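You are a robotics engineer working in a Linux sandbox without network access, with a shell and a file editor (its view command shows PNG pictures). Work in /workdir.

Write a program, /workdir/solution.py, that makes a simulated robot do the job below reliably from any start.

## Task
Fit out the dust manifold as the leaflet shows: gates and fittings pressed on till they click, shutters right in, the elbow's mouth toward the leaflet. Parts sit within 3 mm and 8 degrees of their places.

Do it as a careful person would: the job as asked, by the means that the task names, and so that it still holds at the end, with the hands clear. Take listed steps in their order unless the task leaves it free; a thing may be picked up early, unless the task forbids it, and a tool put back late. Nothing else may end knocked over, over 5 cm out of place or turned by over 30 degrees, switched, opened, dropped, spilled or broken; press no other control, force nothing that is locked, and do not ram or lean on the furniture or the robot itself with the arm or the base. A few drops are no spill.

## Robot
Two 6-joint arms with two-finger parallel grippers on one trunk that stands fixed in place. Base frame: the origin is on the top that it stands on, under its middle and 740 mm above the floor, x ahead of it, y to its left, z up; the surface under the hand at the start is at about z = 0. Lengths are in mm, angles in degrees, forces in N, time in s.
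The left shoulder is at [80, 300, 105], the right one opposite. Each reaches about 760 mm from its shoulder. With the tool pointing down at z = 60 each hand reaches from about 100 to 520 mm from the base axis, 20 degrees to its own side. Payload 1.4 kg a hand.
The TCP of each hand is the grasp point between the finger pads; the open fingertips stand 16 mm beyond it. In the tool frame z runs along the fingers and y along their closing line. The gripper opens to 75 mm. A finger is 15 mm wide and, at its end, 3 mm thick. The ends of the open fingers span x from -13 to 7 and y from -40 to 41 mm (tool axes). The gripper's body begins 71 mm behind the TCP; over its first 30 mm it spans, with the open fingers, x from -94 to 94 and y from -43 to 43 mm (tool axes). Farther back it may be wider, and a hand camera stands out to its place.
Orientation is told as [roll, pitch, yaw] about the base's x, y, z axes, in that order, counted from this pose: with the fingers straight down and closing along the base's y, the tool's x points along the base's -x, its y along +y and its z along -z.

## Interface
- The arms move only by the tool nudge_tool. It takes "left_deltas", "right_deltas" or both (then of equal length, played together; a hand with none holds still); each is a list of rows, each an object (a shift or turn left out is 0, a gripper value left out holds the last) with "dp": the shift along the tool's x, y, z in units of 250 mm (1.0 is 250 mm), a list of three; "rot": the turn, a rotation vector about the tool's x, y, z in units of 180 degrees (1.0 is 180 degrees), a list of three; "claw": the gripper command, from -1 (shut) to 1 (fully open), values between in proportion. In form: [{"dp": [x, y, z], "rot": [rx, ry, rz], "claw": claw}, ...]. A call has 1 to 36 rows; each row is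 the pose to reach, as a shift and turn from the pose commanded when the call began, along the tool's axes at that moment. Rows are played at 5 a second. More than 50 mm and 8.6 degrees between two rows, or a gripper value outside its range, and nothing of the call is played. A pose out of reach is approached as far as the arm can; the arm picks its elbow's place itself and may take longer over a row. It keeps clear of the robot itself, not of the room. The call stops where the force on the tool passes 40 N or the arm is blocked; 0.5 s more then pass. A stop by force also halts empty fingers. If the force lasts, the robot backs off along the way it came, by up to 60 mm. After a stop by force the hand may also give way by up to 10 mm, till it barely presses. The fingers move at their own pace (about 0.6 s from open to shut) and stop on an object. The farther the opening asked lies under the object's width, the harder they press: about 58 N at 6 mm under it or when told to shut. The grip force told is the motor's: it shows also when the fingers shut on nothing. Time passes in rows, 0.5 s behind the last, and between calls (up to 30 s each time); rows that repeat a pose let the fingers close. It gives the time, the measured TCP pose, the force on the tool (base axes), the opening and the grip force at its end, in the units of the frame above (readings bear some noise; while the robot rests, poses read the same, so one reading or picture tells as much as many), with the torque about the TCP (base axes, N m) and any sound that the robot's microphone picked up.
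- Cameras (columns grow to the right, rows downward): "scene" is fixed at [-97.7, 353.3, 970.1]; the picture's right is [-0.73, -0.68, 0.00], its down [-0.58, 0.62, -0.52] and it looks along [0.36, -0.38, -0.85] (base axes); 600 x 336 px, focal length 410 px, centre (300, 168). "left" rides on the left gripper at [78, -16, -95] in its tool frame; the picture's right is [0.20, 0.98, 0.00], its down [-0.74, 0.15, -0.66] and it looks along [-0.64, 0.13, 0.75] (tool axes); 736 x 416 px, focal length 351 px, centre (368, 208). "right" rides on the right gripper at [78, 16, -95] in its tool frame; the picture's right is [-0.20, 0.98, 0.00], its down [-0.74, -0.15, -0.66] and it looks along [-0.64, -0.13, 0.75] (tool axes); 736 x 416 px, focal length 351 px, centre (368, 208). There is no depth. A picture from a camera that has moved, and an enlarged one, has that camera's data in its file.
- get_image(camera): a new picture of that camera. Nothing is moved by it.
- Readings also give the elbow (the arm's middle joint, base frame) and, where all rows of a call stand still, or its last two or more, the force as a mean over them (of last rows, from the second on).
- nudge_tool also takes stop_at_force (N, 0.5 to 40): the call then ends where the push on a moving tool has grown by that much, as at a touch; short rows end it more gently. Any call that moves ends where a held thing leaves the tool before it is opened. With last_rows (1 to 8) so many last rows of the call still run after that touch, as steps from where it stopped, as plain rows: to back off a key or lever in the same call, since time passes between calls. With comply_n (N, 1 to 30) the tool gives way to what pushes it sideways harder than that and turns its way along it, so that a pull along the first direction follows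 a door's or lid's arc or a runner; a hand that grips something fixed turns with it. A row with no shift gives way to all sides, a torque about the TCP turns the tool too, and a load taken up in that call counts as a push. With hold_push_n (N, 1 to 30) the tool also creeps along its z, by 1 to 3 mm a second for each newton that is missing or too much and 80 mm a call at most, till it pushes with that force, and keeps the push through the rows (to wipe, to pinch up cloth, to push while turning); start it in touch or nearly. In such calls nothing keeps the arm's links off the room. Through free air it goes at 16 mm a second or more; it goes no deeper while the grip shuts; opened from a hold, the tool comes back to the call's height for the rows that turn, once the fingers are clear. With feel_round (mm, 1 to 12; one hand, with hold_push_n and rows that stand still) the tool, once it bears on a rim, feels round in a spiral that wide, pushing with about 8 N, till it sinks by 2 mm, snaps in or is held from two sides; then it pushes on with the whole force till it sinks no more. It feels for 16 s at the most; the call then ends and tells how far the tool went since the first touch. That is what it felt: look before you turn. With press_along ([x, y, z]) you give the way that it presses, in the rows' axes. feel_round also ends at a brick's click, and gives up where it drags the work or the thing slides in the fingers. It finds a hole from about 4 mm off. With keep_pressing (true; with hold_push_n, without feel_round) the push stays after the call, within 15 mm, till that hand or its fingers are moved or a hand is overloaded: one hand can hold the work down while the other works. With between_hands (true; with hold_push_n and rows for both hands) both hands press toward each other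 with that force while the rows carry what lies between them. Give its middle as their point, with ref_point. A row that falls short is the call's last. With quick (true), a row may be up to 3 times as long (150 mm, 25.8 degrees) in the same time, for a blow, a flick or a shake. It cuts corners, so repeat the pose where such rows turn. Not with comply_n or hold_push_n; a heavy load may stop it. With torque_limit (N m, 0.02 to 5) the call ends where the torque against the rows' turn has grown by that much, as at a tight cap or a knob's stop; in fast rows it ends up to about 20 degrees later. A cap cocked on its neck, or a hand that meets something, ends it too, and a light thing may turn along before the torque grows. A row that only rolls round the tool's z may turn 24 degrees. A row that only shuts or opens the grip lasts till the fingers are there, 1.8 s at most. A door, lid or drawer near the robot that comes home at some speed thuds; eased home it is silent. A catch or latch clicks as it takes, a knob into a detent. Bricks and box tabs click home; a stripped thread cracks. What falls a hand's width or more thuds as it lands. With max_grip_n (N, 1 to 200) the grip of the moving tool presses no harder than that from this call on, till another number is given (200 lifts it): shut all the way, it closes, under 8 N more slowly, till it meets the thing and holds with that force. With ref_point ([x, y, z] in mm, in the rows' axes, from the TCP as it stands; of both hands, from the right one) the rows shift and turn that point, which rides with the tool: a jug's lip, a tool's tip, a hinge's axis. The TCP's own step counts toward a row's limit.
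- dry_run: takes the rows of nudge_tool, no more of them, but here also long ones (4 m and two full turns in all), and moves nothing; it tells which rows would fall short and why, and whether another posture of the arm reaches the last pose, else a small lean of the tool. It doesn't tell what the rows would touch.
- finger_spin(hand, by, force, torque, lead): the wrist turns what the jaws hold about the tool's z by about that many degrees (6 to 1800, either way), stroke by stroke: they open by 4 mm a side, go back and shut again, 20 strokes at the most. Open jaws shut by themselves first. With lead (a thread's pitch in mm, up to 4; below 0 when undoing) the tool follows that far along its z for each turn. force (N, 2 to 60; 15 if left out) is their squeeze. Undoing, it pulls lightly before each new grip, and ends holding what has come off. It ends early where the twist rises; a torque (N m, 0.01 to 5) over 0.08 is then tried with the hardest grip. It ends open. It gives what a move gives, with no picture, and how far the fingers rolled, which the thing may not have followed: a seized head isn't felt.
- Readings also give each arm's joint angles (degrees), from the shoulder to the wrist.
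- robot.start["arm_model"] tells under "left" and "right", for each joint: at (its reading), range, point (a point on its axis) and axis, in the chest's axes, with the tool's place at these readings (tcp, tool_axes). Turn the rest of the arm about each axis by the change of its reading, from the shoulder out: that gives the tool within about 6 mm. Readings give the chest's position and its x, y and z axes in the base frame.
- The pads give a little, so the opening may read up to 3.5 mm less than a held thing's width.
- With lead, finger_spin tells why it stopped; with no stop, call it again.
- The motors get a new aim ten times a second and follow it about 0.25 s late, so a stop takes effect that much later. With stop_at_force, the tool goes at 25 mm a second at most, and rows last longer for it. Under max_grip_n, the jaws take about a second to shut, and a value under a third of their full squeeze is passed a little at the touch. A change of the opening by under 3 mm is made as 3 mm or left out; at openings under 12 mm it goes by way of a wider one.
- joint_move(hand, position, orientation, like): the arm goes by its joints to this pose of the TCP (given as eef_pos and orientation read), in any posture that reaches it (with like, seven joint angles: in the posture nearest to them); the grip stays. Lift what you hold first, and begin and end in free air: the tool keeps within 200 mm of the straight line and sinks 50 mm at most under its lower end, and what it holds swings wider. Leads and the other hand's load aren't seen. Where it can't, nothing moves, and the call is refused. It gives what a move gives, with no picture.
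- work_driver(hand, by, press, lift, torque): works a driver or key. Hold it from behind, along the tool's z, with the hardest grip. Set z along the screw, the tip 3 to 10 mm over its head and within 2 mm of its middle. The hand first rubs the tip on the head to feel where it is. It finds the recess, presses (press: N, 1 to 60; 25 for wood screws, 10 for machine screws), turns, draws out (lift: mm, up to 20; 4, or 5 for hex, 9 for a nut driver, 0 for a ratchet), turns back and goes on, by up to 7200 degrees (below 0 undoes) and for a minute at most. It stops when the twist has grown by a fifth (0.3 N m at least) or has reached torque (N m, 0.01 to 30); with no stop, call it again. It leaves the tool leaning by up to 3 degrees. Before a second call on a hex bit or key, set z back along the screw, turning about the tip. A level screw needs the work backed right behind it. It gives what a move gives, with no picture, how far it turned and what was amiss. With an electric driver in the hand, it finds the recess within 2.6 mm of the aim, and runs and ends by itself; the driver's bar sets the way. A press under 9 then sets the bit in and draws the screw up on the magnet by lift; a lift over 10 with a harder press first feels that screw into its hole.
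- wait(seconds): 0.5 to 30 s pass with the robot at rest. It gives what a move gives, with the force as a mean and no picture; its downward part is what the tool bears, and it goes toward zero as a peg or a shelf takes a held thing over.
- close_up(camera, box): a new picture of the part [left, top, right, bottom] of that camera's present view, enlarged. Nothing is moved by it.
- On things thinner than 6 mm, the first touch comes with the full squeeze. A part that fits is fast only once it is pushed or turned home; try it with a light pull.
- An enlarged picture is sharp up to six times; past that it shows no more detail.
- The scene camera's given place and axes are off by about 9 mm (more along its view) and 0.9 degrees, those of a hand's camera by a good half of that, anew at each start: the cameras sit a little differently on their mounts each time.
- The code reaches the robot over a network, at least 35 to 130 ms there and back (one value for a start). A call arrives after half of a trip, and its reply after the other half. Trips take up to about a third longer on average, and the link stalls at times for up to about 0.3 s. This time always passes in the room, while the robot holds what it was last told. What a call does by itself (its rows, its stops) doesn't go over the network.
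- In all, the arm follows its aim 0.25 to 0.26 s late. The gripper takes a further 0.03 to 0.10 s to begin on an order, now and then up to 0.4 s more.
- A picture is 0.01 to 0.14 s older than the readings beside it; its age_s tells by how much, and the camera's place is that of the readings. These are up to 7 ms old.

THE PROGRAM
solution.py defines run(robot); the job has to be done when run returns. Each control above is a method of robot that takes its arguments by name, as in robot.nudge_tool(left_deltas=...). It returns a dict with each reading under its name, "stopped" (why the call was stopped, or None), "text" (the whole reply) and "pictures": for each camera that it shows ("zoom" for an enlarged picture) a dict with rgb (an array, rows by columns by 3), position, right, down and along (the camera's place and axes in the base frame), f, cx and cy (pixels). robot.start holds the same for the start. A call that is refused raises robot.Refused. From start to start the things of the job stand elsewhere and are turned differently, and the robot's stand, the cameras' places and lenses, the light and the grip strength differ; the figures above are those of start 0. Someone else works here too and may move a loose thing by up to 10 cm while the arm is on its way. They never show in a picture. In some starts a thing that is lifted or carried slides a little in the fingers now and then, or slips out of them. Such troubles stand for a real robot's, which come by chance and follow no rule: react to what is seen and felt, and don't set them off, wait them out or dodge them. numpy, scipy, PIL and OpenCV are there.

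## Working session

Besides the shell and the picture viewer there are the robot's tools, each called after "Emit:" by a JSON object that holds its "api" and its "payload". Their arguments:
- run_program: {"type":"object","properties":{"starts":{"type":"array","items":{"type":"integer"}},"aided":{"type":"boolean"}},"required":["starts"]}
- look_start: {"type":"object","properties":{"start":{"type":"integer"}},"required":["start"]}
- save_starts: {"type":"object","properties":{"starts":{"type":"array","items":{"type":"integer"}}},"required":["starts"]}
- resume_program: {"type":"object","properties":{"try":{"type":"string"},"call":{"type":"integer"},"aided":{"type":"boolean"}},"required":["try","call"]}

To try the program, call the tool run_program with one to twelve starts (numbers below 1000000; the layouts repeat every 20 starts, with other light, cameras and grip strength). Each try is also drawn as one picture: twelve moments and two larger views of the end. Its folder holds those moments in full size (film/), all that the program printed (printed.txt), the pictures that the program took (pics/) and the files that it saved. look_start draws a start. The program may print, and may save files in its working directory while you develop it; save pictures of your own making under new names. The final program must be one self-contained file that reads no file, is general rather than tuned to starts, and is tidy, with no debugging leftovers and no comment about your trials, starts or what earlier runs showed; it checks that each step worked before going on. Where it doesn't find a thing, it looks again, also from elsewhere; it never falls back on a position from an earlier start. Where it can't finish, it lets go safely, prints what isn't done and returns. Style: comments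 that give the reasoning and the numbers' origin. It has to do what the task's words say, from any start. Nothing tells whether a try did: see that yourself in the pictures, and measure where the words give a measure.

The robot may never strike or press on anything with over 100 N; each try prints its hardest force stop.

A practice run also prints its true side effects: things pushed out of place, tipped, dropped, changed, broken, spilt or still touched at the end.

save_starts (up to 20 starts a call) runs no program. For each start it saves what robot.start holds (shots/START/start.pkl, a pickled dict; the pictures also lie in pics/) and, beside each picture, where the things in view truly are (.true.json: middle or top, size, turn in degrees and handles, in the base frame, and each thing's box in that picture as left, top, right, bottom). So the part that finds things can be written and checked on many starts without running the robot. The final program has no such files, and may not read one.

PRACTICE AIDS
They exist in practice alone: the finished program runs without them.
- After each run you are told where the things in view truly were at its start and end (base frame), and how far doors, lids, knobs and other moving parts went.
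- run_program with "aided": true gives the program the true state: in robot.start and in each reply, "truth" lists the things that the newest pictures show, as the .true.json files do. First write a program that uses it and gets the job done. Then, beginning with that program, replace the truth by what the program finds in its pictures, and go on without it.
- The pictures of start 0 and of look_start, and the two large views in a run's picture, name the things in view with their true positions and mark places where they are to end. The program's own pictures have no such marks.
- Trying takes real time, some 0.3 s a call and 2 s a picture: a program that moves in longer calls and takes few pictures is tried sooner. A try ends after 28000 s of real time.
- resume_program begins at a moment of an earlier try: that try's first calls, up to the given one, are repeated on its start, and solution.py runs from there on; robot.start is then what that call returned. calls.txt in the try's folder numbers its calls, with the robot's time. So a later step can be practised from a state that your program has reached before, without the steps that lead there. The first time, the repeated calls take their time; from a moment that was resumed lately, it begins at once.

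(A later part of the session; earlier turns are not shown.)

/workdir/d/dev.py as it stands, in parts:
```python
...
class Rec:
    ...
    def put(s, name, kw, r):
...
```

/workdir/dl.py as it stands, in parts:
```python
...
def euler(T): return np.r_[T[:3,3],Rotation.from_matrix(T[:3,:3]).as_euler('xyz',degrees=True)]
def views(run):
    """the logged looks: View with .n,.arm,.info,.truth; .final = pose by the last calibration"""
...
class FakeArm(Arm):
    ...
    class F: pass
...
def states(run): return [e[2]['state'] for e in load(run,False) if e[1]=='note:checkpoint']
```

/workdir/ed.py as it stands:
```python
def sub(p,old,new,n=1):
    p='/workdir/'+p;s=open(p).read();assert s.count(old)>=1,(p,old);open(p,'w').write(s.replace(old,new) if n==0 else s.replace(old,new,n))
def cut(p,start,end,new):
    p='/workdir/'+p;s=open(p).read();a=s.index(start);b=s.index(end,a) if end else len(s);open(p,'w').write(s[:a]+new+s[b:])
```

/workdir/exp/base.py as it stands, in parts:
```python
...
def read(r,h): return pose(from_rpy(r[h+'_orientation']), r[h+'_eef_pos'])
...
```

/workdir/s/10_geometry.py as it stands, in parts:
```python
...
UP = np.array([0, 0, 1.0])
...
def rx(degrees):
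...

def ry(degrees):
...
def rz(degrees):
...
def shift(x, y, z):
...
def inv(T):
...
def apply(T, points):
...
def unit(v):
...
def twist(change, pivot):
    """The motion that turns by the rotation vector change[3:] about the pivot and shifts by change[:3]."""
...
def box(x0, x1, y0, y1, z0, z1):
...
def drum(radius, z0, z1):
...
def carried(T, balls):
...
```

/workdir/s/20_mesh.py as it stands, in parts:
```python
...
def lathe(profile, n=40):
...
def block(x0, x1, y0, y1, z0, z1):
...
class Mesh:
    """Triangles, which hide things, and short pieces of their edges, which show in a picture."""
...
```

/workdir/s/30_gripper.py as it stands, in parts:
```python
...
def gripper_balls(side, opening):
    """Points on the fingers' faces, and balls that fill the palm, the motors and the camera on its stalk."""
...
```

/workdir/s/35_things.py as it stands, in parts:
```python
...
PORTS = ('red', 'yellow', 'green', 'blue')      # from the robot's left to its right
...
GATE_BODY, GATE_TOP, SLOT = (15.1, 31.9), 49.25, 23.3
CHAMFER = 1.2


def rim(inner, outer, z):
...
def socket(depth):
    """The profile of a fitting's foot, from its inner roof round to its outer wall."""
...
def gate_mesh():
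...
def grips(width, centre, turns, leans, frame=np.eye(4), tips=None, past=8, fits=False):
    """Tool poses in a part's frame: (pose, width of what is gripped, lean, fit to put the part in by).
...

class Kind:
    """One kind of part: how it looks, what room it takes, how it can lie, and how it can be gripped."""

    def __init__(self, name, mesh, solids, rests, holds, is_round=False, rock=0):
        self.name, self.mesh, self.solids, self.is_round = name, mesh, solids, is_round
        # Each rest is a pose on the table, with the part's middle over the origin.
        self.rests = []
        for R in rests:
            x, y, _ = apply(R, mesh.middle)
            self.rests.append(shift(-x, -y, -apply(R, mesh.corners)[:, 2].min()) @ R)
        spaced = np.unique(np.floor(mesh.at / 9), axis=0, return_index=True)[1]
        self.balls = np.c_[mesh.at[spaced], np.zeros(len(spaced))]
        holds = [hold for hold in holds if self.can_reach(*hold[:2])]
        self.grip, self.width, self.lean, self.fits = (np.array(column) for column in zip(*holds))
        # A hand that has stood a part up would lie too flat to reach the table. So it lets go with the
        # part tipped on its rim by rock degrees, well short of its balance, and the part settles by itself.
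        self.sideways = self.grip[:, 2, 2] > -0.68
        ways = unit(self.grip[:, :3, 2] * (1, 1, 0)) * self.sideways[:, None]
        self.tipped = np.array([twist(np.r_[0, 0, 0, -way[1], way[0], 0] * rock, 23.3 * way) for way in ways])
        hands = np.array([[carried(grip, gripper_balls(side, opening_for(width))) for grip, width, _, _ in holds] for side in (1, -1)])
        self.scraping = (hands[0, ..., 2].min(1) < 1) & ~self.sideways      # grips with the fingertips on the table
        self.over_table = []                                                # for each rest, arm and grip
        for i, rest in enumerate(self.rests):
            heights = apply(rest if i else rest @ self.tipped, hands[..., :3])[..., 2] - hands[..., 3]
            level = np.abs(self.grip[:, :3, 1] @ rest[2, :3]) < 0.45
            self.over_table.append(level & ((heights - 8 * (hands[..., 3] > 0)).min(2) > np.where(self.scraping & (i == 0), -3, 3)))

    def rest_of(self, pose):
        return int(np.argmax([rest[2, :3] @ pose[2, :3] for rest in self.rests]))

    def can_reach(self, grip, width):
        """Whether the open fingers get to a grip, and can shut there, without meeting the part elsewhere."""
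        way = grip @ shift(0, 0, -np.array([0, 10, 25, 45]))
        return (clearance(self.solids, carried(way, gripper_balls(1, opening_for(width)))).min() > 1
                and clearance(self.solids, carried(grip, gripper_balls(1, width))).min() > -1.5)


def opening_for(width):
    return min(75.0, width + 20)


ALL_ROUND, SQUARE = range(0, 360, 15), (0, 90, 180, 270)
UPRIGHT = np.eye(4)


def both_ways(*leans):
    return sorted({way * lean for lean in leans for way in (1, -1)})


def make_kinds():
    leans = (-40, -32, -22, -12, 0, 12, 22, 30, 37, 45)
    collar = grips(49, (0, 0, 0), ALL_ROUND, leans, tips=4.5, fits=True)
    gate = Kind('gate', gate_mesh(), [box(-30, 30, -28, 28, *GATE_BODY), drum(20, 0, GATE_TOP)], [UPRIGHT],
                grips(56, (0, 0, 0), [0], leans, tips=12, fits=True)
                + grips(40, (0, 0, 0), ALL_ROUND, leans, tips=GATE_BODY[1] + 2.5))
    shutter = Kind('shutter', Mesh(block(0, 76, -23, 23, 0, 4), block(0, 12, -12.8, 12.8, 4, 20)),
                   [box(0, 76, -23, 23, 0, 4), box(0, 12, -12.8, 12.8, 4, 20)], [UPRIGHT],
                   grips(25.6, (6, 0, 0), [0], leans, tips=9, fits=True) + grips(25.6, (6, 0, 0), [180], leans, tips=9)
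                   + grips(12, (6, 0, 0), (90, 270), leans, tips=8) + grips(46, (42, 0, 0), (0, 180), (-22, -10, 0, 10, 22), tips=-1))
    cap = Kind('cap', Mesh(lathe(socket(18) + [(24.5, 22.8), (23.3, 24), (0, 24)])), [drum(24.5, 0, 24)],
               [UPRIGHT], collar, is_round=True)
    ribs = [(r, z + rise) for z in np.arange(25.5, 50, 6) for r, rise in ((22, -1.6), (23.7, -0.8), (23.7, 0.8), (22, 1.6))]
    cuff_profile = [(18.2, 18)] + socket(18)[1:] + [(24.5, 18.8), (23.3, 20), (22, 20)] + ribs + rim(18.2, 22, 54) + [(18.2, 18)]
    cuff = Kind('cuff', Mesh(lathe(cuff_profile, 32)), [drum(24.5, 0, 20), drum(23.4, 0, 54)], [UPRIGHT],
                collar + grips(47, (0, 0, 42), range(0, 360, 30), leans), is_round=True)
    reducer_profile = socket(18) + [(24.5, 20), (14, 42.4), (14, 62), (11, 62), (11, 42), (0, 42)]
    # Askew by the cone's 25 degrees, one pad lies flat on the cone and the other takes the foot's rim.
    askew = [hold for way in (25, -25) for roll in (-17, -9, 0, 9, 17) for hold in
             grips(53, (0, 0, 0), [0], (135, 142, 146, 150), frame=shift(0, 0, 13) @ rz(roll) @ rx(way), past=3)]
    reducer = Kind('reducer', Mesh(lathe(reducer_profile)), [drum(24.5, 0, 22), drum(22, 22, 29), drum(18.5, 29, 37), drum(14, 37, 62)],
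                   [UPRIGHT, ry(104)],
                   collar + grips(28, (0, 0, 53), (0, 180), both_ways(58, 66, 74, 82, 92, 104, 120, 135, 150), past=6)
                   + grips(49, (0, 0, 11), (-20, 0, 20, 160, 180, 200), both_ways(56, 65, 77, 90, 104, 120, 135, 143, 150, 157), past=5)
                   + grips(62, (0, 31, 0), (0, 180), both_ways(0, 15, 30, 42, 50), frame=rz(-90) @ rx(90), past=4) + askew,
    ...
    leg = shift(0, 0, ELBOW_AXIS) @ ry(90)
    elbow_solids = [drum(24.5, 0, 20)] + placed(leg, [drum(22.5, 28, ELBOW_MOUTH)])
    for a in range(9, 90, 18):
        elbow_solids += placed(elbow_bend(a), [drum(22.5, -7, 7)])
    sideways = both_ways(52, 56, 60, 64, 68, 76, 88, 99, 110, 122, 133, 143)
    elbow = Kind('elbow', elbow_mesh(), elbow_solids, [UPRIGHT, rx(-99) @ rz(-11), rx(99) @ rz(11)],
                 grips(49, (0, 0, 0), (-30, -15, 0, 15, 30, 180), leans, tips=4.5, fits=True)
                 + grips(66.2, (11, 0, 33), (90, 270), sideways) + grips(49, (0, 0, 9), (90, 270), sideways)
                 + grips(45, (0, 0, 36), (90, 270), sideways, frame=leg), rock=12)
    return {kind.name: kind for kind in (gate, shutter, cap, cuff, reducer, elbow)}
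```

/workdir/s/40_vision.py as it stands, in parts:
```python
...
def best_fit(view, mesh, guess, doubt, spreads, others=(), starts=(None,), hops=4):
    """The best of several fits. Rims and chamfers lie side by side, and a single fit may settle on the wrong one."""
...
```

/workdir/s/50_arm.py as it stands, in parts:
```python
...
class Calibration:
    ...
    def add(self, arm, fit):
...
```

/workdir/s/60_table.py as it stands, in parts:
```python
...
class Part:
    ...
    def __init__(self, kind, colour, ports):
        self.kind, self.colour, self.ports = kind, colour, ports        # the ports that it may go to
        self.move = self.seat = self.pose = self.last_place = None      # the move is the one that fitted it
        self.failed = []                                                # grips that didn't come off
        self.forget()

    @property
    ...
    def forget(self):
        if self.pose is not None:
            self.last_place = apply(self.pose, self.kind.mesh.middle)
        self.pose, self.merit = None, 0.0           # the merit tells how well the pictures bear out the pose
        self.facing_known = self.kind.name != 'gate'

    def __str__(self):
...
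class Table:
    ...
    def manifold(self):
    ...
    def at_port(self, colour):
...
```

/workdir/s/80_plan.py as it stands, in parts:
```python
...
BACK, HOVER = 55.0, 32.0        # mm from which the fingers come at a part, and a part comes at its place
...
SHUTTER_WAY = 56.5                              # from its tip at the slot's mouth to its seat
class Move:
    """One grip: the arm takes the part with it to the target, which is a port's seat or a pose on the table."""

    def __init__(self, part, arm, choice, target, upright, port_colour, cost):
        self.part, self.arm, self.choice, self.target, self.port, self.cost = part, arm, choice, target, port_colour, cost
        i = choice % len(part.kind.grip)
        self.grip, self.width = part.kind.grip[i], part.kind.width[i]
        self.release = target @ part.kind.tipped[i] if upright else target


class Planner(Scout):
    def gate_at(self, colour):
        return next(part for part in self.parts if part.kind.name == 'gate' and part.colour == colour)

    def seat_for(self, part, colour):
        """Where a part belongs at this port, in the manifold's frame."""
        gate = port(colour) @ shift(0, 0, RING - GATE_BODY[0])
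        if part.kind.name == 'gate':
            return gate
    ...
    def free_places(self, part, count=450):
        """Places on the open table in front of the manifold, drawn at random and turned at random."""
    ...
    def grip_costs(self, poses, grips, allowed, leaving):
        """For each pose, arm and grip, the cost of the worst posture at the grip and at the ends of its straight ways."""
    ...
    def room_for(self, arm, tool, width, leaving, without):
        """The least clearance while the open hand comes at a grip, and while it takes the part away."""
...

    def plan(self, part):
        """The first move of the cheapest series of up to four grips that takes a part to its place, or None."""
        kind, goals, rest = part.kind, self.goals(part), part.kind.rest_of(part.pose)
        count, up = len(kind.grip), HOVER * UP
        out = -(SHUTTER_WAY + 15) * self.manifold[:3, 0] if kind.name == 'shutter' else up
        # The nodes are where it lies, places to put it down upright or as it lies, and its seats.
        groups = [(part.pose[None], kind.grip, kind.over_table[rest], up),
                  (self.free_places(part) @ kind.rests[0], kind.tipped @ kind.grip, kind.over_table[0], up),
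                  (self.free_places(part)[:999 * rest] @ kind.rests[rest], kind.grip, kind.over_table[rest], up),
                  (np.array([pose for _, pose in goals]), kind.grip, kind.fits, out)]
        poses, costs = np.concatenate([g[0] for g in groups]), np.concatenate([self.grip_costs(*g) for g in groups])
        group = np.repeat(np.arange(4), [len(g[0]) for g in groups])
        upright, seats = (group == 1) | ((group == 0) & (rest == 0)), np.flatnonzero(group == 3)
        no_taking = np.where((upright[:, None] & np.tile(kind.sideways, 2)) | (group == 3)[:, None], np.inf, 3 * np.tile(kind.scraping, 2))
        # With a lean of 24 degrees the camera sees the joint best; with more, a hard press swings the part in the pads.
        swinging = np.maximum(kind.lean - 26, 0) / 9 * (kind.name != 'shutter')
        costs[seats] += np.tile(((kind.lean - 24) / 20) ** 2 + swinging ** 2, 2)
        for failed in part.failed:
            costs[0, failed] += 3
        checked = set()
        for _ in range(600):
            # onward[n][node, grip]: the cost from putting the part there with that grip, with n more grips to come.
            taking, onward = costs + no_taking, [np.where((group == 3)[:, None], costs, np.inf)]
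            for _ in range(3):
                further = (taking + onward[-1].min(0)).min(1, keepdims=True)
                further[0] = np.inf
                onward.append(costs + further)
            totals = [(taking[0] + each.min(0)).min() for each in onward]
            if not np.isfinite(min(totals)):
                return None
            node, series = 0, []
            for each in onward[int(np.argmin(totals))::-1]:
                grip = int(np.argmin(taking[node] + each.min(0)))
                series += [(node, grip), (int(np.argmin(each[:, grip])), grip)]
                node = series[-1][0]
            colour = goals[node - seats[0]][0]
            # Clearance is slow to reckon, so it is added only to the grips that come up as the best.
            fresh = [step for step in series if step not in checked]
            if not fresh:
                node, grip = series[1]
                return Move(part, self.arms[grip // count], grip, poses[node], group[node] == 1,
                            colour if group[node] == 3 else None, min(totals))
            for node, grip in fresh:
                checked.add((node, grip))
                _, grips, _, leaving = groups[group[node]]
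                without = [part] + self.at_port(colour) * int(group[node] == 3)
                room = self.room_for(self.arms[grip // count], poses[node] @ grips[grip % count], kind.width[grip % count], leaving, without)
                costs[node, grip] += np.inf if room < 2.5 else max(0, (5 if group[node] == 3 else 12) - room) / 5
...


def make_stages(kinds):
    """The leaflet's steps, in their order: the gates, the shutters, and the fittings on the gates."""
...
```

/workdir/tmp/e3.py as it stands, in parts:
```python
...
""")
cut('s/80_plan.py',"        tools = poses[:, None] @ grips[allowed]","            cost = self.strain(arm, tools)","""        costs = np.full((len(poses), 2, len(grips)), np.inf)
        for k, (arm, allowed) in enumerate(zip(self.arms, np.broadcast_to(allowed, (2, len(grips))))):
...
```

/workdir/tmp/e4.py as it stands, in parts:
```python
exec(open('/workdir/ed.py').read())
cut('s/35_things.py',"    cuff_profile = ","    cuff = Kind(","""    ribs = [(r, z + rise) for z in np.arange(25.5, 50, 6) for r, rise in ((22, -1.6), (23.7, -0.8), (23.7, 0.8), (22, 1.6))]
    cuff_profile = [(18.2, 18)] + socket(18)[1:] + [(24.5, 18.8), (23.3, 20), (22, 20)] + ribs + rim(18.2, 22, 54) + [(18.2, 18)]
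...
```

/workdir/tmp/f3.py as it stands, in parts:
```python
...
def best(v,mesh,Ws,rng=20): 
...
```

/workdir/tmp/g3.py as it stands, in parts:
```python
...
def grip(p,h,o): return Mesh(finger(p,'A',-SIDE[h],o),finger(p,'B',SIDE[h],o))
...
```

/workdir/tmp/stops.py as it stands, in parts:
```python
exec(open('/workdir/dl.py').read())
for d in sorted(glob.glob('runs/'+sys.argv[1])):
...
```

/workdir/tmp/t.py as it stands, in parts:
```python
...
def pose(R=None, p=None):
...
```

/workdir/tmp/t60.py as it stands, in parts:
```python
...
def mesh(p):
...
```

```bash
cd /workdir && export OMP_NUM_THREADS=1 OPENBLAS_NUM_THREADS=1; grep -n "^== \|SETBACK" runs/024_start58/debug.txt | head -14 | cut -c1-150; awk '/== steel shutter left.*to green/{c++} c==1' runs/024_start58/debug.txt | head -42 | cut -c1-200
```

```text
21:== yellow gate left lean 22 width 56 to yellow [468.33  98.5   57.2    0.     0.     0.66]
41:== red gate left lean 22 width 56 to red [467.3  188.49  57.2    0.     0.     0.66]
62:== green gate right lean 30 width 56 to green [469.37   8.5   57.2    0.     0.     0.66]
84:== blue gate left lean 30 width 40 to None [324.   -21.19   0.     0.     0.    37.28]
95:== blue gate right lean 22 width 56 to blue [470.4  -81.49  57.2    0.     0.     0.66]
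120:== steel shutter left lean 22 width 25.6 to red [417.8  187.92  78.5    0.     0.     0.66]
142:== steel shutter left lean 22 width 25.6 to yellow [418.84  97.93  78.5    0.     0.     0.66]
164:== steel shutter left lean 22 width 25.6 to green [419.87   7.94  78.5    0.     0.     0.66]
190:== green gate left lean 30 width 56 to green [469.37   8.5   57.2    0.     0.     0.66]
212:[372] SETBACK the seat of the green gate cannot be made out
216:== green gate left lean 22 width 56 to green [469.37   8.5   57.2    0.     0.     0.66]
222:[392] SETBACK the left arm finds no way
225:[405] SETBACK the green gate is not where it was
232:[425] SETBACK the slot of the green gate cannot be made out
== steel shutter left lean 22 width 25.6 to green [419.87   7.94  78.5    0.     0.     0.66]
[310] refind steel shutter [  5.8  -19.66  -2.67  -1.37   0.07   0.1 ] 0.47 0.62 134 [0, 48, 38]
[312] refind steel shutter [ 0.77 -1.35  0.54 -0.61 -0.02 -0.38] 0.58 0.62 173 [69, 69]
   run [-1.91  5.29  1.1   1.06  0.23 -0.17] lag [ 1.49 -0.75  1.65 -0.11 -0.2  -2.32]
   run [ 0.33  2.06  0.52  0.39  0.06 -0.03] lag [ 1.57 -0.52  1.5  -0.19 -0.1  -2.29]
   run [ 0.79  0.04  1.45 -0.08  0.09  0.03] lag [ 1.53 -0.37  1.07  0.19 -0.21 -2.18]
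  width 24.8 25.6 grip off [ 1.08  0.45  1.06  0.01 -0.12  0.03]
[321] in hand [-0.52  0.44 -0.19 -0.17 -0.16 -0.64] 0.54 0.66 89 36 24.8
[325] in hand [ 0.    0.07  0.1  -0.06 -0.07 -0.05] 0.51 0.65 85 33 24.8
[325] host [ 1.18  0.82 -0.23 -0.03  0.03 -0.16] 0.67 0.60 124
   part from seat [-72.42   3.77   3.81   0.82  -0.86   0.42]
   run [-2.41 -4.66 -3.05 -0.46  0.22 -0.  ] lag [ 0.36  0.73  0.52  0.73 -1.1  -0.94]
   run [ 0.7  -2.47  0.08 -0.47 -0.44  0.24] lag [ 0.29  0.61  0.73  0.52 -0.93 -0.65]
   run [ 1.9  -3.55  1.28 -0.52 -0.39 -0.15] lag [ 0.26  0.78  0.36  0.75 -1.04 -0.78]
   run [ 1.66 -0.76  0.2  -0.37 -0.24 -0.01] lag [ 0.37  0.66  0.62  0.67 -1.12 -0.88]
[335] in hand [-0.09  0.1   0.12  0.07 -0.01  0.13] 0.52 0.66 86 34 24.8
[335] host [-0.59 -0.03  0.24  0.02 -0.08 -0.02] 0.69 0.62 142
   part from seat [-61.92   0.97  -0.05   0.33   0.31  -0.12]
  entered [-51.15   0.48  -1.5    0.4    0.76  -0.21] F [-1.5  1.9 -1.9] lag [ 0.47  0.56  0.82  0.36 -0.86 -0.88]
  entered [-46.45   0.61  -0.9    0.3   -0.32   0.49] F [-1.4  1.  -2.1] lag [-0.16  0.01  1.   -1.17  2.39  0.78]
  pushed 30 1.5 [-28.12   1.02  -0.54   0.3    0.36   0.09] F [-2.8  1.5 -1.8] lag [ 0.38  0.07  1.4  -0.93 -0.1  -0.69] 
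  pushed 15 1.5 [-21.1    0.85  -0.14   0.43   1.41   0.16] F [-5.2  2.2 -1.2] lag [ 0.76  0.44  1.14 -1.99  0.28 -1.32] 
  pushed 15 3 [-21.52   0.92   0.01   0.41   1.57   0.16] F [-2.2 -3.  -2.3] lag [ 1.05 -2.78  2.12 -4.75  3.64 -1.33] 
  pushed 15 4.5 [-21.24   1.47  -0.04   0.44   1.6    0.13] F [-2.5 -2.1 -3.4] lag [ 1.29 -2.79  1.94 -6.24  4.56 -1.24] 
  pushed 0 1.5 [0.83 0.91 0.05 0.76 0.17 0.14] F [-5.6  1.4 -2.6] lag [ 0.63 -0.01  1.86 -2.59  1.67 -0.91] pop
[346] checkpoint step
== green gate left lean 30 width 56 to green [469.37   8.5   57.2    0.     0.     0.66]
[349] refind green gate [ 1.06  1.82  0.79  0.18 -0.34  0.27] 0.53 0.49 317 [86, 88]
  [350] big lag [ 0.45  0.42  3.95 -1.98 -0.99 -1.02] at [-40.34  36.88  66.04  54.34  19.23  34.48]
[351] refind green gate [ 0.13 -0.52  0.25 -0.13  0.04 -0.06] 0.56 0.50 306 [87, 87]
  [353] big lag [ 0.36  0.31  3.52 -2.21 -0.97  0.94] at [-39.65  37.91  67.1   51.47  18.95  36.76]
   run [ 0.78 -0.75 -4.01  0.15 -0.42 -0.82] lag [ 0.36  0.31  3.52 -2.21 -0.97  0.94]
  [355] big lag [ 0.43  0.9   3.23 -1.38 -0.93 -0.62] at [-39.72  37.72  67.32  50.7   18.99  33.78]
   run [-2.34  2.65 -9.93  0.74  1.09  0.44] lag [ 0.43  0.9   3.23 -1.38 -0.93 -0.62]
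  [356] big lag [-0.61 -2.71  3.43  0.59  0.61  1.17] at [-41.24  33.62  67.32  54.56  22.41  36.89]
  [357] big lag [ 0.39  0.81  3.36 -1.63 -1.08  0.78] at [-39.66  38.18  67.52  50.66  19.03  36.89]
   run [-2.21  1.67 -4.66  0.85  0.55 -1.11] lag [ 0.39  0.81  3.36 -1.63 -1.08  0.78]
  width 55.8 56 grip off [-4.2  -1.76 -2.89  0.18 -0.53 -1.39]
[360] in hand [ 0.26  0.2  -0.69  0.05  0.11 -0.04] 0.56 0.45 283 67 55.8
[362] in hand [ 0.06 -0.   -0.07  0.03  0.01 -0.01] 0.56 0.45 283 68 55.8
[362] host [-0.26  1.17  0.03  0.02 -0.04 -0.01] 0.43 0.42 235
   part from seat [ 0.77 -1.56 32.94  0.19  0.47  0.19]
```

```bash
cd /workdir && cat > tmp/t71.py <<'E'
import re,glob,numpy as np,sys
# shutter pushes: per slide, the shortfall at each stage
for f in sorted(glob.glob('/workdir/runs/'+sys.argv[1]+'/debug.txt')):
    head=None;out=[]
    for l in list(open(f))+['==']:
        if l.startswith('=='):
            if out and (len(out)>3 or 'pop' in ' '.join(out)): print(f[14:25],head,' | '.join(out))
            head=' '.join(l.split()[3:10:2]+l.split()[9:10]);out=[]
        if l.startswith('  pushed'):
            v=np.array(re.findall(r'-?\d+\.?\d*',l),float);out.append(f"{v[0]:.0f}/{v[1]}: {v[2]:.0f},{v[3]:.1f},{v[4]:.1f} p{v[6]:.1f}"+(' pop' if 'pop' in l else ''))
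E
python3 tmp/t71.py '02[34]*' | cut -c1-330; cat runs/02[34]*/debug.txt | grep -c "pushed 30 1.5"
```

```text
023_start35 left 12 25.6 yellow yellow 30/1.5: -32,1.0,0.2 p0.5 | 15/1.5: -14,0.8,0.0 p0.1 | 0/1.5: -9,1.2,0.6 p1.7 | 0/3.0: -5,1.0,-0.1 p1.1 | 0/4.5: -5,1.2,0.7 p0.9
023_start41 right 22 25.6 blue blue 30/1.5: -28,-1.9,0.7 p-0.1 pop | 15/1.5: -13,-1.6,0.8 p-0.2 pop | 0/1.5: -1,-1.2,0.9 p0.6 pop
023_start43 right 22 25.6 green green 30/1.5: -25,-0.1,-0.1 p-0.5 | 15/1.5: -16,-0.1,0.0 p0.0 | 0/1.5: -14,-0.1,0.0 p2.6 | 0/3.0: -1,0.6,-1.1 p0.5
023_start43 left 45 25.6 red red 30/1.5: -31,3.5,-0.9 p0.3 | 15/1.5: -29,5.1,-16.5 p3.6 | 15/3.0: -29,4.5,-16.6 p3.7 | 15/4.5: -29,4.7,-16.9 p3.8
023_start59 left 22 25.6 green green 30/1.5: -33,-1.4,-0.2 p0.4 | 15/1.5: -34,-2.3,-2.8 p3.5 | 15/3.0: -35,-0.8,-5.7 p3.8 | 15/4.5: -35,0.1,-6.3 p4.0
023_start59 left 45 25.6 green green 30/1.5: -38,-2.8,-0.1 p1.0 | 30/3.0: -38,-3.1,-0.3 p1.1 | 30/4.5: -38,-3.1,-0.4 p1.1 | 15/1.5: -36,-2.9,-0.0 p1.7 | 15/3.0: -35,-3.1,-0.2 p1.8 | 15/4.5: -9,-6.6,0.8 p-2.4 | 0/1.5: -8,-5.6,1.2 p1.0 | 0/3.0: -3,-6.6,1.1 p0.4
024_start37 right 22 25.6 green green 30/1.5: -27,-0.7,-0.1 p-0.3 | 15/1.5: -28,-0.7,1.1 p2.5 | 15/3.0: -15,-0.3,-1.3 p0.2 | 0/1.5: -1,-0.1,-1.0 p0.6
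024_start41 right 22 25.6 green green 30/1.5: -26,0.2,0.3 p-0.5 | 15/1.5: -13,-0.7,0.5 p-0.1 | 0/1.5: -9,-1.1,0.3 p1.7 | 0/3.0: -2,-0.2,-0.7 p0.6
024_start41 right 30 25.6 yellow yellow 30/1.5: -26,-0.7,-0.6 p-0.5 | 15/1.5: -11,-0.6,-0.6 p-0.4 | 0/1.5: -9,-1.2,-0.5 p1.8 | 0/3.0: -1,-1.5,-1.6 p0.7
024_start45 right 22 25.6 green green 30/1.5: -25,-0.1,-1.0 p-1.0 | 15/1.5: -12,-0.3,-0.7 p-0.4 | 0/1.5: -11,-0.9,-0.5 p1.9 | 0/3.0: 2,-0.3,-1.5 p0.2
024_start56 right 22 25.6 blue blue 30/1.5: -27,1.0,0.4 p-0.4 | 15/1.5: -11,0.3,0.2 p-0.4 | 0/1.5: -8,0.5,0.9 p1.6 | 0/3.0: -1,1.1,-0.4 p0.4
024_start56 right 22 25.6 yellow yellow 30/1.5: -26,0.7,0.0 p-0.8 | 15/1.5: -21,1.1,0.7 p1.3 | 15/3.0: -12,0.7,-1.0 p-0.5 | 0/1.5: -0,0.5,-0.3 p0.1
024_start58 left 22 25.6 green green 30/1.5: -28,1.0,-0.5 p0.4 | 15/1.5: -21,0.8,-0.1 p1.4 | 15/3.0: -22,0.9,0.0 p1.6 | 15/4.5: -21,1.5,-0.0 p1.6 | 0/1.5: 1,0.9,0.1 p0.2 pop
49
```

```bash
cd /workdir && export OMP_NUM_THREADS=1 OPENBLAS_NUM_THREADS=1; cp -r s tmp/s_024; cat > tmp/t72.py <<'E'
exec(open('/workdir/dl.py').read())
K=make_kinds()
for k in K.values():
    for i,rest in enumerate(k.rests):
        side=(rest@k.grip)[:,2,2]>-0.68
        print(k.name,i,len(k.grip),k.over_table[i].sum(1),(k.over_table[i]&side).sum(1),np.sort(np.degrees(np.arccos(-(rest@k.grip)[k.over_table[i][0],2,2])))[-4:])
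# flip test on the logged slot close-ups
import re
g=K['gate'];F=shift(0,0,23.5)@rx(180)@shift(0,0,-23.5);R=[]
for d in sorted(glob.glob('runs/024*'))[:7]:
    run=os.path.basename(d);ns=[int(l.split()[-1]) for l in open(d+'/debug.txt') if l.startswith('slot')][:4]
    sts=states(run);names=[l.split()[1] for l in open(d+'/debug.txt') if l.startswith('slot')][:4]
    for v in views(run):
        if v.n in ns:
            st=[s for s in sts if s['n']>=v.n][0];P=st['parts'][PORTS.index(names[ns.index(v.n)])]['pose']
            if P is None: continue
            fits=[best_fit(v,g.mesh,P@L,(4,4,3,1,1,5),(2,1.3,.9,.6,.4),hops=1) for L in (np.eye(4),rz(90),F,F@rz(90))]
            eye=apply(inv(P),v.pose[:3,3])
            print(run,v.n,'el %.0f'%np.degrees(np.arcsin(unit(eye)[2])),'out',np.array([f.outline for f in fits]),'q',np.array([f.quality for f in fits]),'sup',np.int_([f.support for f in fits]))
E
python3 tmp/t72.py
```

```text
gate 0 250 [250 250] [0 0] [45. 45. 45. 45.]
shutter 0 50 [50 50] [0 0] [45. 45. 45. 45.]
cap 0 240 [240 240] [0 0] [45. 45. 45. 45.]
cuff 0 360 [360 360] [0 0] [45. 45. 45. 45.]
reducer 0 444 [280 280] [40 40] [82. 82. 82. 82.]
reducer 1 444 [110 110] [16 16] [52.16 53.04 54.62 56.63]
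elbow 0 109 [37 37] [18 18] [64. 64. 64. 64.]
elbow 1 109 [42 42] [2 2] [44.25 44.89 48.11 48.11]
elbow 2 109 [42 42] [2 2] [44.25 44.89 48.11 48.11]
024_start37 83 el 31 out [0.68 0.42 0.52 0.42] q [0.68 0.42 0.52 0.39] sup [91 56 66 40]
024_start37 86 el 32 out [0.68 0.46 0.49 0.43] q [0.65 0.42 0.5  0.39] sup [105  50  77  39]
024_start37 90 el 31 out [0.68 0.42 0.51 0.28] q [0.65 0.43 0.52 0.3 ] sup [107  60  81  28]
024_start37 94 el 27 out [0.65 0.41 0.46 0.35] q [0.66 0.45 0.47 0.33] sup [71 44 45 24]
024_start41 63 el 33 out [0.68 0.38 0.51 0.48] q [0.64 0.36 0.49 0.43] sup [127  47  87  68]
024_start41 66 el 28 out [0.65 0.43 0.45 0.38] q [0.64 0.46 0.46 0.36] sup [123  72  78  54]
024_start41 71 el 35 out [0.64 0.41 0.47 0.35] q [0.61 0.42 0.45 0.37] sup [111  71  74  52]
024_start41 74 el 36 out [0.69 0.33 0.49 0.3 ] q [0.66 0.34 0.47 0.29] sup [120  38  76  26]
024_start42 59 el 31 out [0.71 0.52 0.52 0.45] q [0.7  0.54 0.52 0.4 ] sup [121  72  81  40]
024_start42 63 el 33 out [0.65 0.45 0.46 0.38] q [0.61 0.46 0.45 0.34] sup [104  60  70  36]
024_start42 67 el 42 out [0.72 0.45 0.52 0.33] q [0.72 0.5  0.5  0.34] sup [100  71  60  39]
024_start42 72 el 33 out [0.68 0.43 0.54 0.32] q [0.69 0.42 0.53 0.32] sup [100  58  71  34]
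024_start44 75 el 29 out [0.65 0.49 0.48 0.37] q [0.62 0.5  0.45 0.33] sup [109  70  70  31]
024_start44 80 el 39 out [0.68 0.3  0.53 0.41] q [0.66 0.3  0.5  0.34] sup [86 28 59 28]
024_start44 84 el 30 out [0.62 0.39 0.52 0.42] q [0.62 0.4  0.5  0.4 ] sup [109  47  78  45]
024_start44 88 el 36 out [0.65 0.46 0.56 0.41] q [0.65 0.45 0.55 0.4 ] sup [110  64  88  45]
024_start45 71 el 30 out [0.68 0.38 0.49 0.33] q [0.67 0.38 0.48 0.31] sup [82 38 56 24]
024_start45 75 el 31 out [0.63 0.43 0.45 0.36] q [0.61 0.43 0.45 0.32] sup [79 53 55 32]
024_start46 60 el 26 out [0.68 0.33 0.51 0.33] q [0.63 0.37 0.49 0.32] sup [110  55  81  30]
024_start46 65 el 33 out [0.65 0.45 0.49 0.45] q [0.64 0.46 0.48 0.4 ] sup [119  74  83  46]
024_start46 68 el 30 out [0.64 0.49 0.48 0.37] q [0.64 0.5  0.48 0.33] sup [119  73  84  37]
024_start46 72 el 27 out [0.7  0.34 0.59 0.52] q [0.65 0.38 0.55 0.47] sup [108  47  87  68]
```

```bash
cd /workdir && export OMP_NUM_THREADS=1 OPENBLAS_NUM_THREADS=1; cat > tmp/e1.py <<'E'
exec(open('/workdir/ed.py').read())
cut('s/35_things.py','class Kind:','    def can_reach','''class Kind:
    """One kind of part: how it looks, what room it takes, how it can lie, and how it can be gripped.

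    It is laid out in one of its rests, and a fall may leave it in one of its upsets too. Its
    lookalikes are turns of it that only a close look tells apart.
    """

    def __init__(self, name, mesh, solids, rests, holds, upsets=(), lookalikes=(UPRIGHT,), is_round=False, rock=12):
        self.name, self.mesh, self.solids, self.is_round, self.lookalikes = name, mesh, solids, is_round, np.array(lookalikes)
        self.laid_out, self.upsets = [self.on_table(R) for R in rests], [self.on_table(R) for R in upsets]
        self.rests = []
        for turned, R in itertools.product(lookalikes, self.laid_out + self.upsets):
            if all((R @ turned)[2, :3] @ rest[2, :3] < 0.99 for rest in self.rests):
                self.rests.append(self.on_table(R @ turned))
        spaced = np.unique(np.floor(mesh.at / 9), axis=0, return_index=True)[1]
        self.balls = np.c_[mesh.at[spaced], np.zeros(len(spaced))]
        holds = [hold for hold in holds if self.can_reach(*hold[:2])]
        self.grip, self.width, self.lean, self.fits = (np.array(column) for column in zip(*holds))
        self.hands = np.array([[carried(grip, gripper_balls(side, opening_for(width))) for grip, width, _, _ in holds] for side in (1, -1)])
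        self.scraping = (self.hands[0, ..., 2].min(1) < 1) & (np.abs(self.lean) < 45)       # the fingertips are on the table
        # A hand that has turned a part over would lie too flat to reach the table. So it lets go with the
        # part tipped on its rim by rock degrees, well short of its balance, and the part settles by itself.
        self.tipped = [np.array([self.tip(rest, (rest @ grip)[:3, 2], rock) for grip in self.grip]) for rest in self.rests]

    def on_table(self, R):
        """The part's pose when it is turned by R and put on the table with its middle over the origin."""
        x, y, _ = apply(R, self.mesh.middle)
        return shift(-x, -y, -apply(R, self.mesh.corners)[:, 2].min()) @ R

    def tip(self, rest, fingers, degrees):
        """The change of a part's pose that steepens fingers which lie flatter than 43 degrees."""
        if fingers[2] < -0.68:
            return UPRIGHT
        way = unit(fingers * (1, 1, 0))
        tipping, corners = np.r_[0, 0, 0, -way[1], way[0], 0] * degrees, apply(rest, self.mesh.corners)
        rim = corners[np.argmin(apply(twist(tipping, np.zeros(3)), corners)[:, 2])]
        return inv(rest) @ shift(0, 0, -rim[2]) @ twist(tipping, rim) @ rest

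    def over_table(self, rest, tipped=UPRIGHT):
        """For each arm and grip, whether the fingers close about level and the hand stays off the table."""
        heights = apply(self.rests[rest] @ tipped, self.hands[..., :3])[..., 2] - self.hands[..., 3] - 8 * (self.hands[..., 3] > 0)
        level = np.abs(self.grip[:, :3, 1] @ self.rests[rest][2, :3]) < 0.45
        return level & (heights.min(2) > np.where(self.scraping & (rest == 0), -3, 3))

    def rest_of(self, pose):
        return int(np.argmax([rest[2, :3] @ pose[2, :3] for rest in self.rests]))

''')
sub('s/35_things.py',"CHAMFER = 1.2\n","CHAMFER = 1.2\nUPRIGHT = np.eye(4)\n")
sub('s/35_things.py',"UPRIGHT = np.eye(4)\n\n\ndef both_ways","\n\ndef both_ways")
cut('s/35_things.py','def make_kinds():',"    reducer_profile =",'''def either_way_up(height):
    return [UPRIGHT, shift(0, 0, height) @ rx(180) @ shift(0, 0, -height)]


def make_kinds():
    leans, over = (-40, -32, -22, -12, 0, 12, 22, 30, 37, 45), both_ways(*range(50, 180, 8))
    collar = grips(49, (0, 0, 0), ALL_ROUND, leans, tips=4.5, fits=True)
    body = (0, 0, np.mean(GATE_BODY))
    gate = Kind('gate', gate_mesh(), [box(-30, 30, -28, 28, *GATE_BODY), drum(20, 0, GATE_TOP)], [UPRIGHT],
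                grips(56, (0, 0, 0), [0], leans, tips=12, fits=True)
                + grips(40, (0, 0, 0), ALL_ROUND, leans, tips=GATE_BODY[1] + 2.5)
                + grips(56, body, (0, 180), over + both_ways(10, 26, 42)) + grips(60, body, (90, 270), over + both_ways(10, 26, 42)),
                upsets=[ry(59), ry(90)], lookalikes=[rz(a) @ way for way in either_way_up(body[2]) for a in SQUARE])
    # A shutter on its back is stood on its tip till it leans over, and falls flat; its balance is at 86 degrees.
    shutter = Kind('shutter', Mesh(block(0, 76, -23, 23, 0, 4), block(0, 12, -12.8, 12.8, 4, 20)),
                   [box(0, 76, -23, 23, 0, 4), box(0, 12, -12.8, 12.8, 4, 20)], [UPRIGHT],
                   grips(25.6, (6, 0, 0), [0], leans, tips=9, fits=True) + grips(25.6, (6, 0, 0), [180], leans, tips=9)
                   + grips(12, (6, 0, 0), (90, 270), leans, tips=8) + grips(46, (42, 0, 0), (0, 180), (-22, -10, 0, 10, 22), tips=-1)
                   + grips(46, (19, 0, 2), (0, 180), both_ways(*range(118, 180, 4)), past=5), upsets=[ry(166)], rock=72)
    cap = Kind('cap', Mesh(lathe(socket(18) + [(24.5, 22.8), (23.3, 24), (0, 24)])), [drum(24.5, 0, 24)], [UPRIGHT],
               collar + grips(49, (0, 0, 14), (0, 180), over, past=4) + grips(49, (0, 0, 9), (0, 180), over, past=4),
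               upsets=[ry(90)], lookalikes=either_way_up(12), is_round=True, rock=18)
    ribs = [(r, z + rise) for z in np.arange(25.5, 50, 6) for r, rise in ((22, -1.6), (23.7, -0.8), (23.7, 0.8), (22, 1.6))]
    cuff_profile = [(18.2, 18)] + socket(18)[1:] + [(24.5, 18.8), (23.3, 20), (22, 20)] + ribs + rim(18.2, 22, 54) + [(18.2, 18)]
    cuff = Kind('cuff', Mesh(lathe(cuff_profile, 32)), [drum(24.5, 0, 20), drum(23.4, 0, 54)], [UPRIGHT],
                collar + grips(47, (0, 0, 42), range(0, 360, 30), leans)
                + grips(47, (0, 0, 36), (0, 180), over) + grips(49, (0, 0, 12), (0, 180), over),
                upsets=[ry(91)], lookalikes=either_way_up(27), is_round=True, rock=18)
''')
sub('s/35_things.py',"frame=leg), rock=12)","frame=leg))")
E
python3 tmp/e1.py; cat > tmp/t73.py <<'E'
exec(open('/workdir/dl.py').read())
t=time.time();K=make_kinds();print(time.time()-t)
for k in K.values():
    print(k.name,len(k.grip),k.scraping.sum())
    take=[k.over_table(i) for i in range(len(k.rests))];put=[k.over_table(i,k.tipped[i]) for i in range(len(k.rests))]
    for i,rest in enumerate(k.rests):
        print('  ',i,rest[2,:3],take[i][0].sum(),put[i][0].sum(),'->',[int((take[i]&put[j])[0].sum()) for j in range(len(k.rests))])
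k=K['shutter'];m=(k.over_table(1)&k.over_table(0,k.tipped[0]))[0]
for i in np.flatnonzero(m): print(k.lean[i],np.degrees(np.arccos(-(k.rests[1]@k.grip[i])[2,2])),euler(k.rests[0]@k.tipped[0][i]),np.degrees(np.arccos(-(k.rests[0]@k.tipped[0][i]@k.grip[i])[2,2])))
print(apply(k.rests[1],k.mesh.corners)[:,2].round(1))
E
python3 tmp/t73.py
```

```text
3.253385305404663
gate 410 0
   0 [0. 0. 1.] 278 290 -> [278, 71, 19, 65, 16, 70, 18, 65, 16, 0, 0, 0, 0, 0]
   1 [-0.86  0.    0.52] 74 89 -> [62, 74, 34, 0, 0, 5, 0, 0, 0, 0, 13, 0, 0, 0]
   2 [-1.  0.  0.] 31 45 -> [11, 26, 31, 0, 0, 0, 0, 0, 0, 6, 21, 0, 0, 0]
   3 [-0.    0.86  0.52] 67 83 -> [55, 0, 0, 67, 31, 0, 0, 4, 0, 0, 0, 0, 0, 13]
   4 [-0.  1.  0.] 30 42 -> [10, 0, 0, 25, 30, 0, 0, 0, 0, 6, 0, 0, 0, 21]
   5 [0.86 0.   0.52] 73 88 -> [61, 5, 0, 0, 0, 73, 33, 0, 0, 0, 0, 0, 13, 0]
   6 [1. 0. 0.] 31 44 -> [11, 0, 0, 0, 0, 26, 31, 0, 0, 6, 0, 0, 21, 0]
   7 [ 0.   -0.86  0.52] 67 83 -> [55, 0, 0, 4, 0, 0, 0, 67, 31, 0, 0, 13, 0, 0]
   8 [ 0. -1.  0.] 30 42 -> [10, 0, 0, 0, 0, 0, 0, 25, 30, 6, 0, 21, 0, 0]
   9 [ 0.  0. -1.] 52 64 -> [0, 0, 6, 0, 6, 0, 6, 0, 6, 52, 15, 15, 15, 15]
   10 [-0.86  0.   -0.52] 26 33 -> [0, 13, 21, 0, 0, 0, 0, 0, 0, 14, 26, 0, 0, 0]
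   11 [-0.   -0.86 -0.52] 26 33 -> [0, 0, 0, 0, 0, 0, 0, 13, 21, 14, 0, 26, 0, 0]
   12 [ 0.86 -0.   -0.52] 26 33 -> [0, 0, 0, 0, 0, 13, 21, 0, 0, 14, 0, 0, 26, 0]
   13 [ 0.    0.86 -0.52] 26 33 -> [0, 0, 0, 13, 21, 0, 0, 0, 0, 14, 0, 0, 0, 26]
shutter 114 10
   0 [0. 0. 1.] 50 61 -> [50, 7]
   1 [-0.24  0.   -0.97] 44 69 -> [7, 44]
cap 376 0
   0 [0. 0. 1.] 240 260 -> [240, 16, 0]
   1 [-1.  0.  0.] 51 72 -> [13, 51, 12]
   2 [ 0.  0. -1.] 40 60 -> [0, 8, 40]
cuff 496 0
   0 [0. 0. 1.] 364 384 -> [364, 26, 0]
   1 [-1.    0.   -0.02] 49 79 -> [15, 49, 15]
   2 [ 0.  0. -1.] 52 74 -> [0, 13, 52]
reducer 444 14
   0 [0. 0. 1.] 244 280 -> [244, 10]
   1 [-0.97  0.   -0.24] 110 135 -> [17, 110]
elbow 109 0
   0 [0. 0. 1.] 21 37 -> [21, 1, 1]
   1 [ 0.19 -0.97 -0.16] 42 43 -> [7, 42, 0]
   2 [ 0.19  0.97 -0.16] 42 43 -> [7, 0, 42]
-134 31.99999999999999 [14.51 -0.   72.28  0.   72.    0.  ] 62.000000000000014
-130 36.0 [14.51 -0.   72.28  0.   72.    0.  ] 58.00000000000001
-126 40.000000000000014 [14.51 -0.   72.28  0.   72.    0.  ] 54.0
-122 44.000000000000014 [14.51 -0.   72.28  0.   72.    0.  ] 49.999999999999986
126 40.000000000000014 [14.51  0.   72.28  0.   72.    0.  ] 54.0
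130 36.0 [14.51  0.   72.28  0.   72.    0.  ] 58.00000000000001
134 31.99999999999999 [14.51  0.   72.28  0.   72.    0.  ] 62.000000000000014
[22.3 18.4 18.4  2.9 18.4  2.9 22.3 18.4 15.5  0.  15.5  0.   3.9  0.   3.9  0. ]
```

```bash
cd /workdir && export OMP_NUM_THREADS=1 OPENBLAS_NUM_THREADS=1; cat > tmp/e2.py <<'E'
exec(open('/workdir/ed.py').read())
sub('s/35_things.py',"& (np.abs(self.lean) < 45)       # the fingertips are on the table","& (self.grip[:, 2, 2] < -0.68)      # the fingertips are on the table")
sub('s/35_things.py',"""        self.tipped = [np.array([self.tip(rest, (rest @ grip)[:3, 2], rock) for grip in self.grip]) for rest in self.rests]
""","""        self.tipped = [np.array([self.tip(rest, (rest @ grip)[:3, 2], rock) for grip in self.grip]) for rest in self.rests]
        self.can_take = [self.over_table(rest, UPRIGHT) for rest in range(len(self.rests))]
        self.can_put = [self.over_table(rest, tipped) for rest, tipped in enumerate(self.tipped)]
""")
sub('s/35_things.py',"def over_table(self, rest, tipped=UPRIGHT):","def over_table(self, rest, tipped):")
# planner
cut('s/80_plan.py','    def __init__(self, part, arm, choice','class Planner','''    def __init__(self, part, arm, choice, target, release, port_colour, cost):
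        self.part, self.arm, self.choice, self.target, self.port, self.cost = part, arm, choice, target, port_colour, cost
        self.grip, self.width = part.kind.grip[choice % len(part.kind.grip)], part.kind.width[choice % len(part.kind.grip)]
        self.release = release          # the part's pose when the fingers open


''')
cut('s/80_plan.py','    def plan(self, part):','def make_stages','''    def plan(self, part):
        """The first move of the cheapest series of up to five grips that takes a part to its place, or None."""
        kind, goals, rest = part.kind, self.goals(part), part.kind.rest_of(part.pose)
        count, up = len(kind.grip), HOVER * UP
        out = -(SHUTTER_WAY + 15) * self.manifold[:3, 0] if kind.name == 'shutter' else up
        # The nodes are where it lies, places to put it down as it lies or more nearly upright, and its seats.
        righter = [i for i, R in enumerate(kind.rests) if R[2, 2] > kind.rests[rest][2, 2] + 0.1]
        groups = [(part.pose[None], kind.grip, kind.can_take[rest], up),
                  (self.free_places(part) @ kind.rests[rest], kind.grip, kind.can_take[rest], up)]
        groups += [(self.free_places(part, 60 if i else 450) @ kind.rests[i], kind.tipped[i] @ kind.grip, kind.can_put[i], up) for i in righter]
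        groups += [(np.array([pose for _, pose in goals]), kind.grip, kind.fits, out)]
        poses, costs = np.concatenate([g[0] for g in groups]), np.concatenate([self.grip_costs(*g) for g in groups])
        group = np.repeat(np.arange(len(groups)), [len(g[0]) for g in groups])
        is_seat = group == len(groups) - 1
        # A grip that leaves the part tipped is not there once it has settled, and none takes it from a seat.
        gone = np.array([np.abs(g[1] - kind.grip).max((1, 2)) > 1e-6 for g in groups])[group] | is_seat[:, None]
        no_taking = np.tile(np.where(gone, np.inf, 3 * kind.scraping), 2)
        # With a lean of 24 degrees the camera sees the joint best; with more, a hard press swings the part in the pads.
        swinging = np.maximum(kind.lean - 26, 0) / 9 * (kind.name != 'shutter')
        costs[is_seat] += np.tile(((kind.lean - 24) / 20) ** 2 + swinging ** 2, 2)
        for failed in part.failed:
            costs[0, failed] += 3
        checked = set()
        for _ in range(600):
            # onward[n][node, grip]: the cost from putting the part there with that grip, with n more grips to come.
            taking, onward = costs + no_taking, [np.where(is_seat[:, None], costs, np.inf)]
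            for _ in range(4):
                further = (taking + onward[-1].min(0)).min(1, keepdims=True)
                further[0] = np.inf
                onward.append(costs + further)
            totals = [(taking[0] + each.min(0)).min() for each in onward]
            if not np.isfinite(min(totals)):
                return None
            node, series = 0, []
            for each in onward[int(np.argmin(totals))::-1]:
                grip = int(np.argmin(taking[node] + each.min(0)))
                series += [(node, grip), (int(np.argmin(each[:, grip])), grip)]
                node = series[-1][0]
            colour = goals[node - len(poses)][0]
            # Clearance is slow to reckon, so it is added only to the grips that come up as the best.
            fresh = [step for step in series if step not in checked]
            if not fresh:
                node, grip = series[1]
                release = poses[node] @ groups[group[node]][1][grip % count] @ inv(kind.grip[grip % count])
                return Move(part, self.arms[grip // count], grip, poses[node], release, colour if is_seat[node] else None, min(totals))
            for node, grip in fresh:
                checked.add((node, grip))
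                _, grips, _, leaving = groups[group[node]]
                without = [part] + self.at_port(colour) * int(is_seat[node])
                room = self.room_for(self.arms[grip // count], poses[node] @ grips[grip % count], kind.width[grip % count], leaving, without)
                costs[node, grip] += np.inf if room < 2.5 else max(0, (5 if is_seat[node] else 12) - room) / 5
                if room < 2.5:
                    break
        return None


''')
# parts
sub('s/60_table.py',"""        self.failed = []                                                # grips that didn't come off
""","""        self.failed = []                                                # grips that didn't come off
        self.upset = False                                              # whether it may have fallen over
""")
sub('s/60_table.py',"""            self.last_place = apply(self.pose, self.kind.mesh.middle)
""","""            self.last_place, self.upset = apply(self.pose, self.kind.mesh.middle), True
""")
sub('s/60_table.py',"""        self.facing_known = self.kind.name != 'gate'
""","""        self.facing_known = len(self.kind.lookalikes) == 1 or not (self.upset or self.kind.name == 'gate')
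""")
E
python3 tmp/e2.py; cat tmp/t55.py; cat tmp/t51.py | head -30
```

```text
exec(open('/workdir/dl.py').read())
K=make_kinds()
for n,k in K.items(): print(n,len(k.grip),k.scraping.sum(),[o.sum() for o in k.over_table])
rng=np.random.default_rng(0)
for run,idx in (('019_start10',4),('019_start16',9)):
  st=states(run)[2]
  for trial in range(12):
    S=restore_at(st,K)
    yaw0=S.calibration.values[20];D=shift(*rng.normal(0,8,2),0)@rz(rng.uniform(-4.5,4.5)-yaw0) if trial else np.eye(4)
    M=D@S.manifold;S.calibration.values=S.calibration.values.copy();S.calibration.values[18:]=M[0,3],M[1,3],heading(M[:3,0])
    for a in S.arms: a.offset=rng.normal(0,[2,1,1,3,3,3]) if trial else a.offset
    for p in S.parts: p.pose=D@p.pose
    for g in S.parts[:4]: g.seat=S.seat_for(g,g.colour);g.move=Move(g,S.arms[0],0,g.pose,False,g.colour,0)
    if idx>8:
        for g,c in zip(S.parts[4:8],PORTS): g.seat=S.seat_for(g,c);g.move=Move(g,S.arms[0],0,g.pose,False,c,0)
    p=S.parts[idx];t=time.time();m=S.plan(p)
    print(run,euler(p.pose)[[0,1,5]],m and (m.arm.name,m.width,p.kind.lean[m.choice%len(p.kind.grip)],round(m.cost,1),joint_angles(m.arm.side,p.pose@m.grip).round()),round(time.time()-t,1))
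exec(open('/workdir/dl.py').read())
K=make_kinds()
run,idx=sys.argv[1],int(sys.argv[2])
S=restore_at(states(run)[2],K)
p=S.parts[idx];k=p.kind;rest=k.rest_of(p.pose)
print(p,euler(p.pose),rest,[a.offset for a in S.arms])
c=S.grip_costs(p.pose[None],k.grip,k.over_table[rest],HOVER*UP)[0].reshape(2,-1)
for a,arm in enumerate(S.arms):
    for i in range(len(k.grip)):
        T=p.pose@k.grip[i];q=joint_angles(arm.side,T)
        if arm.margin(q)>-12: print(arm.name,i,k.width[i],k.lean[i],'tooltilt',round(np.degrees(np.arccos(-T[2,2]))),q.round(),round(float(arm.margin(q)),1),k.over_table[rest][a,i],c[a,i].round(1),round(S.room_for(arm,T,k.width[i],HOVER*UP,[p]),1))
```

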